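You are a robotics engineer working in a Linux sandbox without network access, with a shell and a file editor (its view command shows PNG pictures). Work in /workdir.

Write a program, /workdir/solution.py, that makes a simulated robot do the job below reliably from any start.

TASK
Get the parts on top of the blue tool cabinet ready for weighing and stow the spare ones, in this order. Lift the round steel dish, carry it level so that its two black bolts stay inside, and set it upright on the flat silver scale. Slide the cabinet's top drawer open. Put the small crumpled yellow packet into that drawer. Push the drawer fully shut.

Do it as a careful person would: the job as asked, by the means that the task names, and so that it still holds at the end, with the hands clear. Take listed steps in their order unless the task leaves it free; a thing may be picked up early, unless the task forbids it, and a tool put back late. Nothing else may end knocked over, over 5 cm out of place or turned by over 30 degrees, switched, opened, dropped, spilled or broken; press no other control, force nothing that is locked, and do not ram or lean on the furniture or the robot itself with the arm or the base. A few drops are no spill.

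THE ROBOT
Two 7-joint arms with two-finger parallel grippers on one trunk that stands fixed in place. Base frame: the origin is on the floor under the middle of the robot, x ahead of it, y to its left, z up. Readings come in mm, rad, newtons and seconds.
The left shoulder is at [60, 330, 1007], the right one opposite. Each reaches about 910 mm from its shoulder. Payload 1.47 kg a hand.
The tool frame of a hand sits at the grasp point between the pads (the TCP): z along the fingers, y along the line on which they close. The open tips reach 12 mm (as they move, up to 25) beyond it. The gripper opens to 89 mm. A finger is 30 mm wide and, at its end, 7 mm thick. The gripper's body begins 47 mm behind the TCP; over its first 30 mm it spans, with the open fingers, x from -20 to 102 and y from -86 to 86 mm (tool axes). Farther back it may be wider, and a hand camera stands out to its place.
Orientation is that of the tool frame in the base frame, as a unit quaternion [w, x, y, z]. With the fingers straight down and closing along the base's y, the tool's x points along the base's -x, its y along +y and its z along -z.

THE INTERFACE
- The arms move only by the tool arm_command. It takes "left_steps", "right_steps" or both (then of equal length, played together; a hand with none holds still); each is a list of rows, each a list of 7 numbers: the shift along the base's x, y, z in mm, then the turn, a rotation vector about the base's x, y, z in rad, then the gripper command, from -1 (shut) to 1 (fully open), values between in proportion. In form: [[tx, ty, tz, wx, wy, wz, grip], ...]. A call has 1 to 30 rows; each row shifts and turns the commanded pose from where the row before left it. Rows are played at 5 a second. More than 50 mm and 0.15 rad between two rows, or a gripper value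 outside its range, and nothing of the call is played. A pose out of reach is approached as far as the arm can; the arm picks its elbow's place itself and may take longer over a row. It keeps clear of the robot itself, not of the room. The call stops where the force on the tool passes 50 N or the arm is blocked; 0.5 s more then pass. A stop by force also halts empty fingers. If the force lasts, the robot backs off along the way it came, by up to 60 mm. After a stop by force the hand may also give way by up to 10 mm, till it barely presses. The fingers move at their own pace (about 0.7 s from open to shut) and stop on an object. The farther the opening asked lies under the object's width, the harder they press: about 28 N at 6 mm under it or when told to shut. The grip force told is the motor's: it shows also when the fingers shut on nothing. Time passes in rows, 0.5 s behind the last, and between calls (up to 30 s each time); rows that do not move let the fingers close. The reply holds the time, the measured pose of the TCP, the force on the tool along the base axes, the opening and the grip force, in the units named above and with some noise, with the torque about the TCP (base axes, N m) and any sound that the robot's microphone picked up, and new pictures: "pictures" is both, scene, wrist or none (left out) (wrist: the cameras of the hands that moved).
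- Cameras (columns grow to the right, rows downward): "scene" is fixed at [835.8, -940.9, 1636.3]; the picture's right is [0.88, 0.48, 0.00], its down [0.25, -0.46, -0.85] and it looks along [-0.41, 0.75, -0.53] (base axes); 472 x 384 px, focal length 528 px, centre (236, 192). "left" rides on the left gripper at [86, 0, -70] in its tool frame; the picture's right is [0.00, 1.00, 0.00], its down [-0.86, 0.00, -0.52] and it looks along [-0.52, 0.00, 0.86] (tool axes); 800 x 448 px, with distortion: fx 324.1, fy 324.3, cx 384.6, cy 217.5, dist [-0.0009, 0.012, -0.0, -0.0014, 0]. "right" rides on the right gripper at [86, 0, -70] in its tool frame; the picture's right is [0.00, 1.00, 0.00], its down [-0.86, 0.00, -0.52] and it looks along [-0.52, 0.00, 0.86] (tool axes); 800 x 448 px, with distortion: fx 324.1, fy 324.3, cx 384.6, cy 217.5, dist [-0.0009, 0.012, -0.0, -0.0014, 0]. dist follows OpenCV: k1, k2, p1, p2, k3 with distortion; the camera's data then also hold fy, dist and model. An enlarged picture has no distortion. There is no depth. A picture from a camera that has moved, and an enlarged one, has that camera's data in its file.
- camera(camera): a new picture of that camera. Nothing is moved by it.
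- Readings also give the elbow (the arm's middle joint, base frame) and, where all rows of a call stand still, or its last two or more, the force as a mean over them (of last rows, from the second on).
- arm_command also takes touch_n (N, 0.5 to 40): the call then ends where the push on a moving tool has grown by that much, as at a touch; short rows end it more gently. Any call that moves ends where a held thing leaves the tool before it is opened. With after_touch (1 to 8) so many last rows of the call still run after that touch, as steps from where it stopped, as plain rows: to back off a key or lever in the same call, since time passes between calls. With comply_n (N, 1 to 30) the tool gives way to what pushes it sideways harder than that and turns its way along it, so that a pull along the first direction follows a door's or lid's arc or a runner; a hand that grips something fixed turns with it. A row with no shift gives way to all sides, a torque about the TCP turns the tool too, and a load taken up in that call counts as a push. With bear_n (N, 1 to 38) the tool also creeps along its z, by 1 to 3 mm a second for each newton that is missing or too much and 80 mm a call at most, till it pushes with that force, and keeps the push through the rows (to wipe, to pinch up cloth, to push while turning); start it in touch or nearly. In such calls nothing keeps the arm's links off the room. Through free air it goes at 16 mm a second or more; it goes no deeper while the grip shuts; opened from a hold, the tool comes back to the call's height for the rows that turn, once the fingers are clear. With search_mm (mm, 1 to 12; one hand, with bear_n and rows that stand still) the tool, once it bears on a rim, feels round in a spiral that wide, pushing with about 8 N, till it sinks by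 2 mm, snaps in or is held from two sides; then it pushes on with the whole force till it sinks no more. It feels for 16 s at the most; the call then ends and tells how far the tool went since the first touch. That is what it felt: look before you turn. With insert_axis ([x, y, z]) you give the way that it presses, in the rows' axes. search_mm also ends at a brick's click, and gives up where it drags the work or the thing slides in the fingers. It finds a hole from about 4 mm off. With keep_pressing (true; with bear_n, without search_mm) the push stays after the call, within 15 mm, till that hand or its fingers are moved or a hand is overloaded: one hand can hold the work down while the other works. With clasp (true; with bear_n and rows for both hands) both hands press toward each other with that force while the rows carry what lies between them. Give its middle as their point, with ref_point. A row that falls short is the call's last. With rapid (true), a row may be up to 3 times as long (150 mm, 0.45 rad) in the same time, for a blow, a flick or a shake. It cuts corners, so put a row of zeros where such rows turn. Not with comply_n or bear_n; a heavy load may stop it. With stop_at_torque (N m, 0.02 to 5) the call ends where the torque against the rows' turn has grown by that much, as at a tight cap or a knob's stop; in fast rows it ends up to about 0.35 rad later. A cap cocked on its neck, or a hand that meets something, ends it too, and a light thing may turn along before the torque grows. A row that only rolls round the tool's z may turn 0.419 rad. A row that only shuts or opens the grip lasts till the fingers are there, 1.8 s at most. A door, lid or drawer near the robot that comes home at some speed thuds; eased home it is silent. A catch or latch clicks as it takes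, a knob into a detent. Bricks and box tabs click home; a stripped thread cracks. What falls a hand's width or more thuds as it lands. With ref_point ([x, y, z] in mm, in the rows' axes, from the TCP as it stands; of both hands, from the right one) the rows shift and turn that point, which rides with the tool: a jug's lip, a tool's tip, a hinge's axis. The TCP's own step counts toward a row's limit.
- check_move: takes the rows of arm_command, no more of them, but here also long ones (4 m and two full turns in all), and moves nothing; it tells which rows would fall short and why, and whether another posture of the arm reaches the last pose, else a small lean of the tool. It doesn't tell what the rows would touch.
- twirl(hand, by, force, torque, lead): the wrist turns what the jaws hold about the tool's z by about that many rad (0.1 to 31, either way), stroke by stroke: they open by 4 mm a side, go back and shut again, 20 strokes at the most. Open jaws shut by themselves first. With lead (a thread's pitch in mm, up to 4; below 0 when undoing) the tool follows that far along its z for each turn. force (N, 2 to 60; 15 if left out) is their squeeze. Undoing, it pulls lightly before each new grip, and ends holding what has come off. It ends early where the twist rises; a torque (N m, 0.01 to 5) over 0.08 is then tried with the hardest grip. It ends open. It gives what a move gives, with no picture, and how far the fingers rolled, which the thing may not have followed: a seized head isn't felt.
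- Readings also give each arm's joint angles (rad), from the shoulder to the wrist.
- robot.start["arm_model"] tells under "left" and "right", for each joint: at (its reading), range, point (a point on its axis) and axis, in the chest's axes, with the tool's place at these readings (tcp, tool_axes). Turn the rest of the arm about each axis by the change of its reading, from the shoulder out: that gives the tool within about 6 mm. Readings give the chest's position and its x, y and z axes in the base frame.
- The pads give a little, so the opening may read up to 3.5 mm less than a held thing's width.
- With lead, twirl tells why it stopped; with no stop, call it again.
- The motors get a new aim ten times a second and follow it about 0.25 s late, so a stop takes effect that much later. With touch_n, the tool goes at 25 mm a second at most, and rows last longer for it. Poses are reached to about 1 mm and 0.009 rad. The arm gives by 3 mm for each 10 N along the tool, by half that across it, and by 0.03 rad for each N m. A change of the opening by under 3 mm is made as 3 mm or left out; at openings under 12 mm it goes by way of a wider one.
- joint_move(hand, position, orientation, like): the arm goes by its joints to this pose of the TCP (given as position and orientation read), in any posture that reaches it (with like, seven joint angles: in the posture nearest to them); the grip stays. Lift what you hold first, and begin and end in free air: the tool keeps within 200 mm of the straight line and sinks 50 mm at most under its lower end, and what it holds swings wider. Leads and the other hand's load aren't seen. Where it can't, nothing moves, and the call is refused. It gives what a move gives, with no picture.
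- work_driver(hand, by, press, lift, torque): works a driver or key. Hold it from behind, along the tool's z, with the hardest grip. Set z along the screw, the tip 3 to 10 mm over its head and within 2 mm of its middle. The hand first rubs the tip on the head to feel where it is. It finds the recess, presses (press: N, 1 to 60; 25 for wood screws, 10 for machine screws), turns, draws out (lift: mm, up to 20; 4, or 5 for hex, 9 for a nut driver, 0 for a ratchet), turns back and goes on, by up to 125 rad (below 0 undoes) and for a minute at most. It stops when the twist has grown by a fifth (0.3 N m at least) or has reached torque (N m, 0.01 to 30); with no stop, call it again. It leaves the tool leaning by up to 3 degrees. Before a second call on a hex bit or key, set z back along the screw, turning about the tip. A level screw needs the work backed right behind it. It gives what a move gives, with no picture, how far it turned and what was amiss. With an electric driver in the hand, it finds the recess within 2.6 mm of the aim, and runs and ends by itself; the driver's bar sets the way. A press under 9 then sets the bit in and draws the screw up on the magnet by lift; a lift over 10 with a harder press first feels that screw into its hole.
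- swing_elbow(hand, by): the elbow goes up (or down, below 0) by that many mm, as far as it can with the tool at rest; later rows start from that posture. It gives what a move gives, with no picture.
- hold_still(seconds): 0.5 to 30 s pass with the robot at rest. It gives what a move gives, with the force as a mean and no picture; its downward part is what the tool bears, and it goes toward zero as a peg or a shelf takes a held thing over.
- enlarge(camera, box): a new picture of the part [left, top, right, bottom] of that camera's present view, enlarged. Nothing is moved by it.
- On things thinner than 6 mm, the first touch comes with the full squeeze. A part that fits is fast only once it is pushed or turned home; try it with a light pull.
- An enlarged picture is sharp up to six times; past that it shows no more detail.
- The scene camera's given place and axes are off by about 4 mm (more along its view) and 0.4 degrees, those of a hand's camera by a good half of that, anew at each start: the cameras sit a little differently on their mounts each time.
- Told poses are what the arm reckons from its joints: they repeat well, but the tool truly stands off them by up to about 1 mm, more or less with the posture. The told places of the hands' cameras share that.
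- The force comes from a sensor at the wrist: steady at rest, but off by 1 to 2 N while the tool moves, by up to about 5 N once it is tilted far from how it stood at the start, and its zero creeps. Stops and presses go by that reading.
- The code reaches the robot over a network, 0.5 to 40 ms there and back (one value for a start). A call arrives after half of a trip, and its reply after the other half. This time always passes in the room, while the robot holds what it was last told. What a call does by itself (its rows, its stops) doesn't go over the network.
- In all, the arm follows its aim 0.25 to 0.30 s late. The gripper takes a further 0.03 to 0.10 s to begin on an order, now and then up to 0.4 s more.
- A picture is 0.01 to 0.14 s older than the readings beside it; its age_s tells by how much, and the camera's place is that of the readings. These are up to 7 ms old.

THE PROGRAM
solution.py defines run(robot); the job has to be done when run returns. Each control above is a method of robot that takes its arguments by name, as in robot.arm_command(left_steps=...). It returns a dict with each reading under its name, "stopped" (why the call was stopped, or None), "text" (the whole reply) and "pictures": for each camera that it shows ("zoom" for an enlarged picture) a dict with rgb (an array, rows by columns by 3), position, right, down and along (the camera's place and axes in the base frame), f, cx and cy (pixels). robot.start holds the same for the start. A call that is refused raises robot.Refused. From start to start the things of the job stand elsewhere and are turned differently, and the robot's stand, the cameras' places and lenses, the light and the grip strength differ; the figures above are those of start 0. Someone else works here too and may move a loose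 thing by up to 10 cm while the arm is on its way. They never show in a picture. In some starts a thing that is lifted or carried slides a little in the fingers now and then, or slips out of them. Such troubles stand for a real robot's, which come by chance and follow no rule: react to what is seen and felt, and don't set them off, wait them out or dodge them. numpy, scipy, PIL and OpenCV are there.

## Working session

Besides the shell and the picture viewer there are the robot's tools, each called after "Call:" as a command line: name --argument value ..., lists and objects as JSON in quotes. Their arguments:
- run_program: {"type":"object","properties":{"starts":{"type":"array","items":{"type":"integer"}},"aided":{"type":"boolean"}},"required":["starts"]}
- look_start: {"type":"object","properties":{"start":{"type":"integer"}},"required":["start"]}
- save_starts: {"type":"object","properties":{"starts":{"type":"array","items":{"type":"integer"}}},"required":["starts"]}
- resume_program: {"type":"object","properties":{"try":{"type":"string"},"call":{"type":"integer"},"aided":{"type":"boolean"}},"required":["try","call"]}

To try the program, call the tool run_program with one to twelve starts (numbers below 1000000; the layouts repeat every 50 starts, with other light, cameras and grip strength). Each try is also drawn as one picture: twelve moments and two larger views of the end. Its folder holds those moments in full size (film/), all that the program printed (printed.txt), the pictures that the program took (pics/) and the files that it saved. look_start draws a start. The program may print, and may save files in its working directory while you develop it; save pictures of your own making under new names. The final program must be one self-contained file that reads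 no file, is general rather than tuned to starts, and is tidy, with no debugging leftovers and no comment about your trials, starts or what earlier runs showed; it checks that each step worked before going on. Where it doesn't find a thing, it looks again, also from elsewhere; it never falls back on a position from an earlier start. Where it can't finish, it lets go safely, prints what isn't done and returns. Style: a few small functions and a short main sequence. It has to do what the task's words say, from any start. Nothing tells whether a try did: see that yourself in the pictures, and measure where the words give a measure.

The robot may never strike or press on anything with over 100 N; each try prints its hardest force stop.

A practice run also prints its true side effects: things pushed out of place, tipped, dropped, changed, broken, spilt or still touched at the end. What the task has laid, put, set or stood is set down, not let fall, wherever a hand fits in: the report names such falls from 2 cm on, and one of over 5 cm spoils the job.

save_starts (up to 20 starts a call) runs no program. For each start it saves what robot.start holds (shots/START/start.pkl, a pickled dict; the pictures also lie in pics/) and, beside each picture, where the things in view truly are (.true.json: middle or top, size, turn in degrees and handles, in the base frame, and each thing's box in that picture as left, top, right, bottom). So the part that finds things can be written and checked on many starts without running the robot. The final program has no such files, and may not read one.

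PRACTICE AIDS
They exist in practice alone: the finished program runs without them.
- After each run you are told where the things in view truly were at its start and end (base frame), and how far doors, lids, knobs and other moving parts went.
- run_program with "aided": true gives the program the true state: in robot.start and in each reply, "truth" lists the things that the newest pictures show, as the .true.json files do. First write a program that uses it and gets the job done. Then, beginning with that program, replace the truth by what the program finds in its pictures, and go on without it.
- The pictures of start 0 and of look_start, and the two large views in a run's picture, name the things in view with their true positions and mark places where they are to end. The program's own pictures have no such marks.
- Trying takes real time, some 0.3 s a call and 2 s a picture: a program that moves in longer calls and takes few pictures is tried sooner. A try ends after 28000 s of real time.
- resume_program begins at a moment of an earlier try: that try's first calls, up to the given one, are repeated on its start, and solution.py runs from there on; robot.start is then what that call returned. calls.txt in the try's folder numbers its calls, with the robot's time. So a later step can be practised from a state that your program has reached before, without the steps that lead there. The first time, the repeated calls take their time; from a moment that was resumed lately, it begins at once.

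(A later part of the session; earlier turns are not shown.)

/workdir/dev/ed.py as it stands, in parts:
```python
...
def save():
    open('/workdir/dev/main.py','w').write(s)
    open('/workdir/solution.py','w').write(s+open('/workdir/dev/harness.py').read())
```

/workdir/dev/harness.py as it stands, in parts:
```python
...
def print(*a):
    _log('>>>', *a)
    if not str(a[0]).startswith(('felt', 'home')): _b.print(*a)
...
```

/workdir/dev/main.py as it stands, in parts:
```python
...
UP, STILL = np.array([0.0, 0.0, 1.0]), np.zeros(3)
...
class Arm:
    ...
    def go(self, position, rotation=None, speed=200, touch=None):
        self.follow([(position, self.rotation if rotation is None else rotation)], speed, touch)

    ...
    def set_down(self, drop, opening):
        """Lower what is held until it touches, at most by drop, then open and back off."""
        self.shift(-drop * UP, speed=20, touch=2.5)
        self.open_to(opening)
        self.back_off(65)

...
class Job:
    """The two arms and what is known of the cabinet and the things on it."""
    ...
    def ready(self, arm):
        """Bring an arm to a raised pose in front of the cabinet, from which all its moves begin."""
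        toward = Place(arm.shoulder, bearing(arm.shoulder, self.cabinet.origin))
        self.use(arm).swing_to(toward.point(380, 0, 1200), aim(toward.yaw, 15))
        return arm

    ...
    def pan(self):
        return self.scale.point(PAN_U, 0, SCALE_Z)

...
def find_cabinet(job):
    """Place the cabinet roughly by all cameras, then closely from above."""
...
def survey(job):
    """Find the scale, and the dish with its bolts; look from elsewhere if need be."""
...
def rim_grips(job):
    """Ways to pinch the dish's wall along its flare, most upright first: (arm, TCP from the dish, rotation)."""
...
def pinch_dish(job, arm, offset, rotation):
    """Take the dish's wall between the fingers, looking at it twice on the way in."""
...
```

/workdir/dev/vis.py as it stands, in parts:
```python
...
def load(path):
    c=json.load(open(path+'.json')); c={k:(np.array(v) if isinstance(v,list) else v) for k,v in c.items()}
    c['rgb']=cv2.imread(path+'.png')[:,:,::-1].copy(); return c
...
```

```bash
cd /workdir; grep -v find_outline runs/012_start34/log.txt | sed 's/ q\[[^]]*\]//' | head -75 | cut -c1-230; cat runs/012_start34/printed.txt | head -30
```

```text
     = find_mat (Place([560. -90.],0.00), 0.54)
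   #1 swing_to<park<use l t4.6 [224.7, 616.2, 1219.6] F[-0.1, 0.0, -0.1] M[0.0, 0.0, -0.01] w88.8
   #2 swing_to<view<find_cabinet r t8.7 [510.1, -90.2, 1300.0] F[0.2, -0.4, -0.2] M[0.02, 0.0, 0.04] w88.8
   #3 look<view<find_cabinet steel parts:[787.0, -180.0, 977.0] top tool ca:0.0 parts packe:[810.0, 167.0, 979.0] bench scale:[767.0, 30.0, 969.0]
     = find_mat (Place([551.5 -97.5],0.22), 0.75)
   #4 swing_to<view<survey r t11.5 [500.9, -97.3, 1299.7] F[0.1, -0.2, -0.4] M[0.02, -0.04, 0.02] w88.8
   #5 look<view<survey steel parts:[787.0, -180.0, 977.0] top tool ca:0.0 parts packe:[810.0, 167.0, 979.0] bench scale:[767.0, 30.0, 969.0]
     = find_scale Place([764.5  29. ],-0.40)
     = find_dish [ 778.5 -178.5  969. ]
     = find_dish [ 783. -180.  960.]
     = find_bolts n=807
   #6 scene<weigh_dish steel parts:[787.0, -180.0, 977.0] top tool ca:0.0 parts packe:[810.0, 167.0, 979.0] bench scale:[767.0, 30.0, 969.0]
     = find_scale Place([770.  29.],-0.40)
   #7 swing_to<ready<weigh_dish r t14.4 [403.5, -167.4, 1199.9] F[0.1, -0.1, 0.4] M[0.01, 0.03, 0.0] w88.8
   #8 open_to<pinch_dish<weigh_dish r t15.6 [403.4, -167.4, 1199.8] F[0.1, -0.3, -0.3] M[0.04, 0.0, 0.01] w23.9
   #9 go<pinch_dish<weigh_dish r t18.7 [705.7, -196.6, 1054.4] F[0.2, -0.1, -0.2] M[0.02, 0.0, 0.0] w23.9
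   #10 look<pinch_dish<weigh_dish steel parts:[787.0, -180.0, 977.0] top tool ca:0.0 parts packe:[810.0, 167.0, 979.0] bench scale:[767.0, 30.0, 969.0]
     = find_dish [ 786. -180.  960.]
   #11 go<pinch_dish<weigh_dish r t19.9 [717.7, -194.1, 1031.7] F[0.3, -0.2, -0.1] M[0.02, 0.03, 0.01] w23.9
   #12 go<pinch_dish<weigh_dish r t21.9 [729.8, -192.1, 999.5] F[0.5, -0.4, -0.2] M[0.05, 0.05, 0.02] w23.9
   #13 look<pinch_dish<weigh_dish steel parts:[787.0, -180.0, 977.0] top tool ca:0.0 parts packe:[810.0, 167.0, 979.0] bench scale:[767.0, 30.0, 969.0]
     = find_dish [ 786.  -178.5  960. ]
   #14 open_to<pinch_dish<weigh_dish r t23.1 [729.7, -192.2, 999.5] F[0.1, -0.5, -0.3] M[0.06, 0.02, 0.01] w5.7
   #15 go<weigh_dish r t24.4 [727.8, -191.3, 1031.2] F[0.2, -0.3, -2.0] M[0.02, 0.14, 0.0] w6.3
   #16 go<weigh_dish r t27.2 [689.1, 17.9, 1032.6] F[-0.7, -0.1, 1.4] M[0.18, -0.04, 0.06] w3.6
   #17 scene<weigh_dish steel parts:[755.0, 3.0, 1014.0]/38 top tool ca:0.0 parts packe:[810.0, 167.0, 979.0] bench scale:[767.0, 51.0, 969.0]
     = find_scale Place([770.  49.],1.66)
   #18 go<weigh_dish r t28.3 [689.8, 35.8, 1032.1] F[-0.7, -0.8, 2.7] M[0.09, -0.02, -0.01] w4.0
   #19 set_down<weigh_dish r t29.4 [690.2, 36.0, 1032.2] F[0.9, -0.2, 0.7] M[0.06, -0.06, -0.03] w3.6 !! stopped in row 3 (right hand): the force on the tool changed by as much as was asked; the commanded pose now lies on the row'
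   #20 open_to<set_down<weigh_dish r t30.4 [689.9, 36.2, 1031.1] F[0.2, -0.1, 0.0] M[0.01, 0.03, 0.01] w23.9
   #21 back_off<set_down<weigh_dish r t31.9 [668.8, 31.5, 1093.5] F[0.8, 0.1, -0.2] M[-0.02, 0.08, -0.01] w23.9
   #22 rise<use<view r t33.1 [621.8, 3.8, 1139.2] F[-0.2, -0.2, 0.1] M[0.02, -0.03, 0.01] w23.9
   #23 swing_to<view<survey r t35.9 [501.4, -97.6, 1300.0] F[0.1, -0.4, -0.5] M[0.05, -0.04, 0.02] w23.9
   #24 open_to<view<survey r t37.3 [501.6, -97.8, 1300.3] F[0.1, -0.2, -0.3] M[0.01, -0.02, 0.01] w88.8
   #25 look<view<survey steel parts:[754.0, 1.0, 995.0] top tool ca:0.0 parts packe:[810.0, 167.0, 979.0] bench scale:[767.0, 51.0, 969.0]
     = find_scale Place([764.5  50. ],1.25)
     = find_dish [758.5   1.5 969. ]
     = find_dish [752.5   0.  978. ]
     = find_bolts n=1055
   #26 scene<weigh_dish steel parts:[754.0, 1.0, 995.0] top tool ca:0.0 parts packe:[810.0, 167.0, 979.0] bench scale:[767.0, 51.0, 969.0]
     = find_scale Place([770.   48.5],1.25)
   #27 swing_to<park<use r t41.3 [225.9, -614.8, 1220.0] F[0.2, 0.3, -0.3] M[-0.05, 0.01, 0.0] w88.8
   #28 swing_to<ready<weigh_dish l t43.8 [346.7, 80.3, 1200.2] F[-0.1, 0.0, 0.1] M[0.0, -0.02, 0.01] w88.8
   #29 open_to<pinch_dish<weigh_dish l t45.0 [346.8, 80.5, 1200.3] F[0.0, 0.3, 0.3] M[-0.04, 0.02, -0.01] w23.9
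   #30 go<pinch_dish<weigh_dish l t49.5 [673.4, 8.6, 1072.3] F[-0.6, 0.4, 0.2] M[-0.07, -0.07, -0.02] w23.9
   #31 look<pinch_dish<weigh_dish steel parts:[754.0, 1.0, 995.0] top tool ca:0.0 parts packe:[810.0, 167.0, 979.0] bench scale:[767.0, 51.0, 969.0]
     = find_dish [758.5   1.5 978. ]
   #32 go<pinch_dish<weigh_dish l t50.8 [688.9, 7.9, 1050.3] F[-0.4, 0.6, 0.5] M[-0.08, -0.02, -0.04] w23.9
   #33 go<pinch_dish<weigh_dish l t53.0 [700.3, 8.0, 1016.2] F[-0.5, 0.6, 0.4] M[-0.07, -0.05, -0.03] w23.9
   #34 look<pinch_dish<weigh_dish steel parts:[754.0, 1.0, 995.0] top tool ca:0.0 parts packe:[810.0, 167.0, 979.0] bench scale:[767.0, 51.0, 969.0]
     = find_dish [758.5   0.  978. ]
   #35 open_to<pinch_dish<weigh_dish l t54.4 [700.1, 7.3, 1016.3] F[-0.8, 0.5, 0.4] M[-0.11, -0.05, -0.04] w4.8
   #36 go<weigh_dish l t55.6 [699.9, 6.9, 1031.5] F[-0.6, 0.3, -1.6] M[-0.04, 0.06, -0.01] w4.8
   #37 go<weigh_dish l t56.9 [688.8, 55.4, 1031.8] F[-0.4, 0.5, -1.5] M[-0.08, 0.08, -0.03] w4.8
   #38 scene<weigh_dish steel parts:[746.0, 48.0, 1010.0]/1 top tool ca:0.0 parts packe:[810.0, 167.0, 979.0] bench scale:[767.0, 51.0, 969.0]
     = find_scale Place([770.   48.5],1.66)
   #39 set_down<weigh_dish l t59.2 [689.2, 55.1, 1015.7] F[-0.3, 0.3, -0.5] M[-0.09, 0.0, -0.04] w4.8 !! stopped in row 7 (left hand): the force on the tool changed by as much as was asked; the commanded pose now lies on the row's
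   #40 open_to<set_down<weigh_dish l t60.1 [689.2, 55.1, 1015.7] F[-0.4, 0.5, 0.4] M[-0.06, -0.03, -0.03] w23.9
   #41 back_off<set_down<weigh_dish l t61.5 [666.6, 57.8, 1076.7] F[-0.2, 0.5, 0.1] M[-0.08, -0.02, -0.04] w23.9
   #42 rise<park<use l t62.7 [637.9, 70.5, 1140.9] F[-0.5, 0.6, 0.5] M[-0.08, -0.04, -0.04] w23.9
   #43 swing_to<park<use l t65.7 [224.5, 615.9, 1220.1] F[-0.1, 0.1, 0.4] M[-0.02, -0.02, -0.01] w23.9
   #44 swing_to<view<survey r t67.6 [502.7, -96.6, 1299.7] F[0.6, 0.1, -0.2] M[0.01, 0.01, -0.01] w88.8
   #45 look<view<survey steel parts:[747.0, 47.0, 995.0] top tool ca:0.0 parts packe:[810.0, 167.0, 979.0] bench scale:[767.0, 51.0, 969.0]
     = find_scale Place([764.5  50. ],1.25)
     = find_dish [744.5  47.5 969. ]
     = find_dish [746.   47.5 978. ]
     = find_bolts n=1151
   #46 swing_to<view<measure_drawer r t70.1 [502.7, -96.6, 1300.6] F[-0.1, 0.0, 0.1] M[0.01, -0.02, -0.01] w88.8
   #47 look<view<measure_drawer steel parts:[747.0, 47.0, 995.0] top tool ca:0.0 parts packe:[810.0, 167.0, 979.0] bench scale:[767.0, 51.0, 969.0]
     = find_drawer 0.00
   #48 swing_to<park<use r t72.1 [225.5, -615.8, 1219.7] F[0.4, 0.4, -0.5] M[-0.05, 0.04, 0.01] w88.8
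   #49 swing_to<ready<pull_drawer l t74.5 [345.9, 79.3, 1200.5] F[-0.1, 0.4, 0.4] M[-0.06, 0.01, -0.01] w23.9
   #50 open_to<approach_pull<pull_drawer l t75.4 [346.5, 80.6, 1200.4] F[-0.1, 0.5, 0.5] M[-0.07, 0.0, -0.01] w44.7
   #51 can_follow<approach_pull<pull_drawer every row is in reach
   #52 approach_pull<pull_drawer<open_drawer l t79.8 [484.9, -38.2, 916.2] F[-2.4, 0.5, 2.8] M[0.11, 0.41, 0.03] w44.7
Trying again: the packet is no longer where it was.
```

```bash
cd /workdir/runs/012_start34; python3 -c "
from PIL import Image
ims=[Image.open('pics/'+n) for n in ('012_right.png','015_right.png','029_right.png')]
sc=[Image.open('pics/'+n).crop((130,90,400,260)).resize((800,504),Image.LANCZOS) for n in ('007_scene.png','020_scene.png')]
W=Image.new('RGB',(1600,448*2+504))
W.paste(ims[0],(0,0));W.paste(ims[1],(800,0));W.paste(ims[2],(0,448));W.paste(sc[0],(0,896));W.paste(sc[1],(800,896))
W.save('/tmp/a.png')"
```

```text
(no output)
```

View /tmp/a.png

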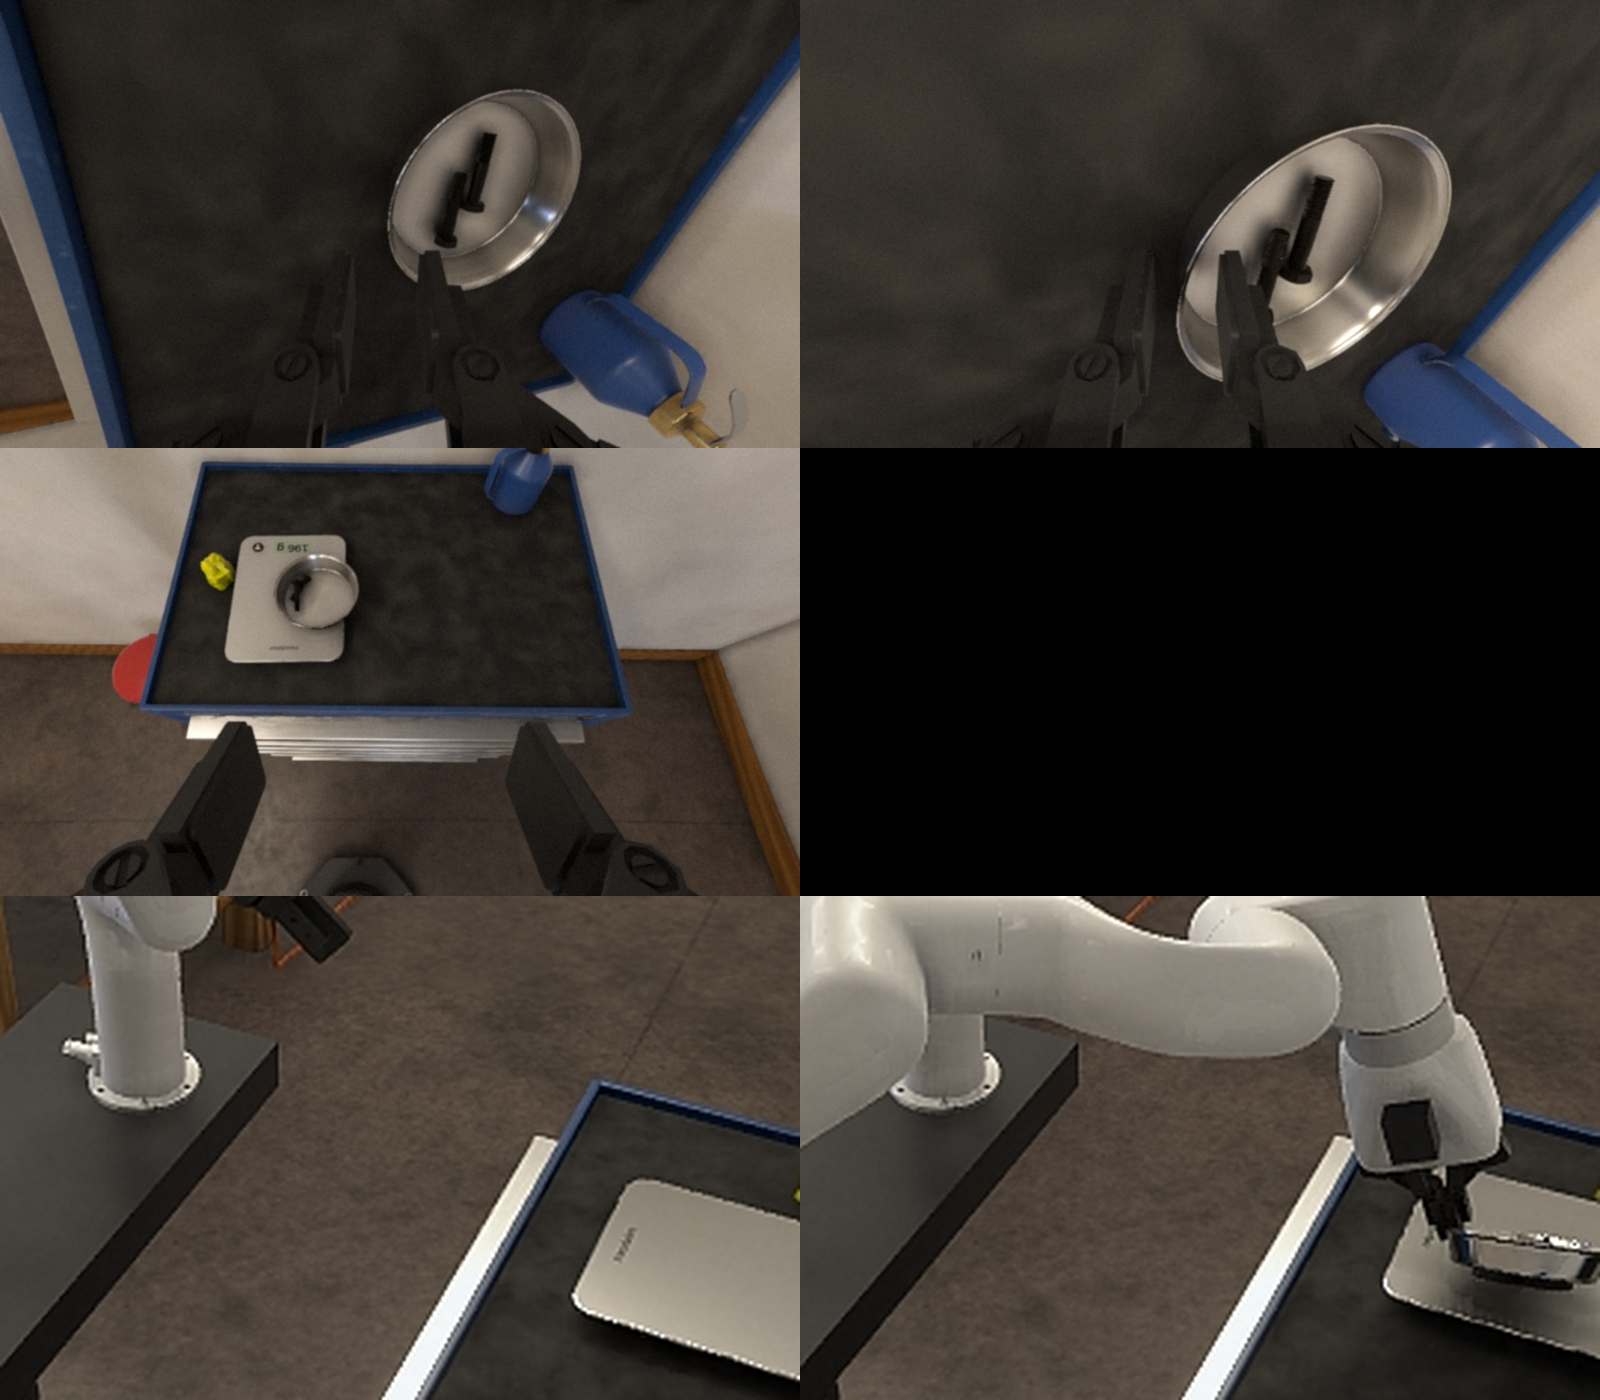

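```bash
cd /workdir/runs/012_start34; ls film; head -30 calls.txt | cut -c1-200; python3 -c "
from PIL import Image
a=Image.open('pics/020_scene.png').crop((290,150,472,290)).resize((1092,840),Image.LANCZOS)
a.save('/tmp/a.png')"
```

```text
00_0s.png
01_19s.png
02_33s.png
03_44s.png
04_57s.png
05_75s.png
06_93s.png
07_115s.png
08_138s.png
09_156s.png
10_187s.png
11_216s.png
1 4.6 s joint_move
2 8.7 s joint_move
3 8.7 s camera
4 11.5 s joint_move
5 11.5 s camera
6 12.6 s camera
7 14.4 s joint_move
8 15.6 s arm_command
9 18.7 s arm_command
10 18.7 s camera
11 19.9 s arm_command
12 21.9 s arm_command
13 21.9 s camera
14 23.1 s arm_command
15 24.4 s arm_command
16 27.2 s arm_command
17 27.2 s camera
18 28.3 s arm_command
19 29.4 s arm_command
20 30.4 s arm_command
21 31.9 s arm_command
22 33.1 s arm_command
23 35.9 s joint_move
24 37.3 s arm_command
25 37.3 s camera
26 38.3 s camera
27 41.3 s joint_move
28 43.8 s joint_move
29 45.0 s arm_command
30 49.5 s arm_command
```

View /tmp/a.png

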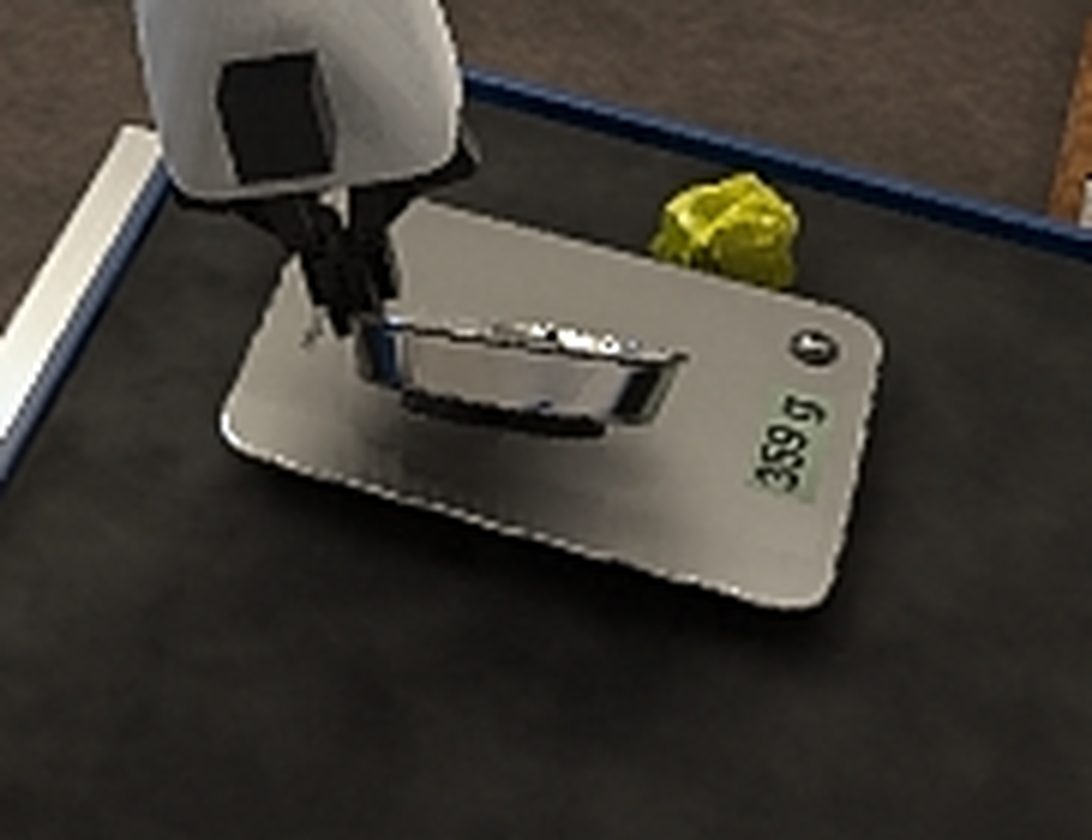

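```bash
cd /workdir; cat > solution.py <<'E'
import numpy as np
def show(robot, tag):
    r = robot.camera(camera='right')
    for t in r['truth']:
        if t['name'] in ('steel parts dish','bench scale') or 'bolt' in t['name']:
            print(tag, t['name'], t.get('now', t.get('centre')), t.get('tilt'), end=' | ')
    print()
def run(robot):
    show(robot, 'start')
    for i in range(8):
        r = robot.arm_command(right_steps=[[-38.7/16, 209.2/16, 0,0,0,0,-1]]*2)
        print(r['right_position'], r['right_contact_force'], r['right_moment'], r['right_gripper_width'])
        show(robot, i)
E
```

```text
(no output)
```

Call:
resume_program --try "012_start34" --call 15 --aided true

```text
start 34: the program ran to its end; ended at 33 s after 17 calls; force stops 0; side effects: parts dish is still touched; picture: runs/013_start34/film.png
truly, at the start (base frame, mm): steel parts dish middle [787.0, -180.0, 977.0], turned 90.0 degrees; bench scale pan top [749.0, 30.0, 978.0], turned 90.0 degrees; top tool cabinet drawer middle [719.0, -100.0, 872.0], slid to 0.0 (shut 0.0, open 375.0); parts packet middle [810.0, 167.0, 979.0], turned -52.0 degrees
truly, at the end (base frame, mm): steel parts dish middle [752.0, 22.0, 1004.0], turned 83.0 degrees; bench scale pan top [748.0, 55.0, 978.0], turned 90.0 degrees; top tool cabinet drawer middle [719.0, -100.0, 872.0], slid to 0.0 (shut 0.0, open 375.0); parts packet middle [810.0, 167.0, 979.0], turned -52.0 degrees; black bolt middle [771.0, 44.0, 1000.0], turned 141.0 degrees; black bolt middle [772.0, 55.0, 997.0], turned 148.0 degrees; bench scale middle [766.0, 55.0, 969.0], turned 90.0 degrees; bench scale tare button middle [852.0, 111.0, 979.0], slid to -0.0 (shut 0.0, open 2.0); second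 tool cabinet drawer middle [719.0, -100.0, 779.0], slid to 0.0 (shut 0.0, open 375.0); third tool cabinet drawer middle [719.0, -100.0, 685.0], slid to 0.0 (shut 0.0, open 375.0); oil can middle [987.0, -350.0, 1053.0], turned 110.0 degrees
truly, parts that move: top tool cabinet drawer slides from 0 (shut) to 375 (open) mm: 0 at the start, 0 to 0 on the way, 0 at the end; second tool cabinet drawer slides from 0 (shut) to 375 (open) mm: 0 at the start, 0 to 0 on the way, 0 at the end; bench scale tare button slides from 0 (shut) to 2 (open) mm: -0 at the start, -0 to -0 on the way, -0 at the end; third tool cabinet drawer slides from 0 (shut) to 375 (open) mm: 0 at the start, 0 to 0 on the way, 0 at the end; fourth tool cabinet drawer slides from 0 (shut) to 375 (open) mm: 0 at the start, 0 to 0 on the way, 0 at the end
start steel parts dish [785.0, -179.0, 985.0] 14 | start black bolt [810.0, -184.0, 981.0] 14 | start black bolt [816.0, -162.0, 979.0] 14 | start bench scale [767.0, 30.0, 969.0] 0 | 
[723.5, -165.5, 1031.5] [0.3, 0.1, -2.2] [-0.03, 0.13, -0.01] 6.3
0 steel parts dish [780.0, -153.0, 986.0] 13 | 0 black bolt [809.0, -157.0, 981.0] 13 | 0 black bolt [815.0, -136.0, 978.0] 13 | 0 bench scale [767.0, 30.0, 969.0] 0 | 
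[718.8, -139.3, 1031.4] [0.2, -0.3, -2.1] [0.01, 0.13, 0.01] 6.3
1 steel parts dish [776.0, -126.0, 986.0] 13 | 1 black bolt [804.0, -131.0, 981.0] 13 | 1 black bolt [810.0, -109.0, 978.0] 13 | 1 bench scale [767.0, 30.0, 969.0] 0 | 
[713.2, -112.4, 1030.7] [-0.2, -0.2, -1.9] [-0.02, 0.09, 0.0] 6.1
2 steel parts dish [772.0, -100.0, 990.0] 8 | 2 black bolt [802.0, -104.0, 987.0] 8 | 2 black bolt [807.0, -82.0, 986.0] 8 | 2 bench scale [767.0, 31.0, 969.0] 0 | 
[708.9, -89.4, 1031.0] [0.6, -2.4, -1.7] [-0.17, 0.14, -0.18] 5.7
3 steel parts dish [769.0, -78.0, 992.0] 6 | 3 black bolt [800.0, -83.0, 991.0] 6 | 3 black bolt [805.0, -62.0, 989.0] 6 | 3 bench scale [766.0, 42.0, 969.0] 0 | 
[703.6, -61.1, 1032.6] [-1.0, -1.8, 0.3] [0.04, 0.07, -0.03] 9.2
4 steel parts dish [764.0, -64.0, 994.0] 9 | 4 black bolt [794.0, -70.0, 993.0] 9 | 4 black bolt [801.0, -51.0, 990.0] 9 | 4 bench scale [766.0, 55.0, 969.0] 0 | 
[699.3, -34.9, 1032.7] [-0.9, -1.9, 1.0] [0.05, -0.01, -0.05] 5.2
5 steel parts dish [763.0, -32.0, 1004.0] 17 | 5 black bolt [782.0, -9.0, 1000.0] 17 | 5 black bolt [783.0, 2.0, 997.0] 17 | 5 bench scale [766.0, 55.0, 969.0] 0 | 
[694.6, -8.7, 1032.2] [0.2, -1.7, 1.3] [0.03, -0.04, -0.07] 5.7
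6 steel parts dish [758.0, -5.0, 1004.0] 17 | 6 black bolt [777.0, 17.0, 1000.0] 17 | 6 black bolt [778.0, 29.0, 997.0] 17 | 6 bench scale [766.0, 55.0, 969.0] 0 | 
[688.7, 18.1, 1032.3] [-0.5, -2.0, 1.5] [0.05, 0.04, -0.05] 5.7
7 steel parts dish [752.0, 22.0, 1004.0] 17 | 7 black bolt [771.0, 44.0, 1000.0] 17 | 7 black bolt [772.0, 55.0, 997.0] 17 | 7 bench scale [766.0, 55.0, 969.0] 0 |
```

```bash
cd /workdir; cat > dev/x_slide.py <<'E'

def weigh_dish(job):
    arm, offset, rotation = next(rim_grips(job), (None,) * 3)
    pinch_dish(job, job.ready(arm), offset, rotation)
    def look(tag):
        r = job.robot.camera(camera=arm.hand)
        t = [t for t in r['truth'] if t['name'] == 'steel parts dish'][0]
        _b.print(tag, (np.array(t.get('now', t.get('centre'))) - arm.position).round(), t.get('tilt'), arm.width, end=' | ')
    look('grip')
    arm.go(job.dish + offset + 45 * UP, speed=60)
    look('lift')
    a, b = arm.position, job.pan() + offset + 27 * UP
    for s in (1/3, 2/3, 1):
        arm.go(a + s * (b - a), speed=100)
        look('%.1f' % s)
    arm.set_down(50, 24)
    _b.print()

def run(robot):
    job = Job(robot)
    find_cabinet(job)
    survey(job)
    try:
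        weigh_dish(job)
    except Mishap as m:
        _b.print(m)
E
cat dev/main.py dev/x_slide.py dev/harness.py > solution.py
python3 - <<'E'
import json,glob,numpy as np
for s in range(40):
    T={}
    for f in glob.glob(f'/workdir/shots/{s}/pics/*.true.json')+glob.glob(f'/workdir/shots/{s}/*.true.json'):
        j=json.load(open(f)); j=j if isinstance(j,list) else j.get('things',j)
        for t in j: T[t['name']]=t
    g=lambda n:np.array(T[n].get('centre',T[n].get('top',T[n].get('middle'))))[:2]
    try:
        d,p,sc=g('steel parts dish'),g('parts packet'),g('bench scale')
        L=np.linspace(d,sc,50)
        print(s,'dish-scale',round(np.linalg.norm(d-sc)),'packet-path',round(np.linalg.norm(L-p,axis=1).min()),end=' ; ')
    except Exception as e: print(s,repr(e),end=' ; ')
E
```

```text
0 dish-scale 211 packet-path 147 ; 1 KeyError('bench scale') ; 2 KeyError('bench scale') ; 3 dish-scale 211 packet-path 190 ; 4 dish-scale 211 packet-path 172 ; 5 dish-scale 211 packet-path 195 ; 6 dish-scale 211 packet-path 226 ; 7 KeyError('bench scale') ; 8 dish-scale 211 packet-path 197 ; 9 KeyError('bench scale') ; 10 dish-scale 210 packet-path 212 ; 11 dish-scale 211 packet-path 192 ; 12 dish-scale 211 packet-path 133 ; 13 dish-scale 211 packet-path 151 ; 14 KeyError('bench scale') ; 15 dish-scale 211 packet-path 186 ; 16 dish-scale 211 packet-path 137 ; 17 dish-scale 211 packet-path 163 ; 18 dish-scale 211 packet-path 187 ; 19 dish-scale 211 packet-path 168 ; 20 KeyError('bench scale') ; 21 dish-scale 211 packet-path 170 ; 22 KeyError('bench scale') ; 23 KeyError('bench scale') ; 24 KeyError('bench scale') ; 25 dish-scale 211 packet-path 151 ; 26 KeyError('bench scale') ; 27 KeyError('bench scale') ; 28 dish-scale 212 packet-path 190 ; 29 dish-scale 211 packet-path 189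 ; 30 dish-scale 211 packet-path 146 ; 31 dish-scale 211 packet-path 161 ; 32 KeyError('bench scale') ; 33 dish-scale 211 packet-path 137 ; 34 KeyError('bench scale') ; 35 dish-scale 211 packet-path 185 ; 36 dish-scale 211 packet-path 193 ; 37 dish-scale 211 packet-path 212 ; 38 KeyError('bench scale') ; 39 dish-scale 211 packet-path 161 ; 
```

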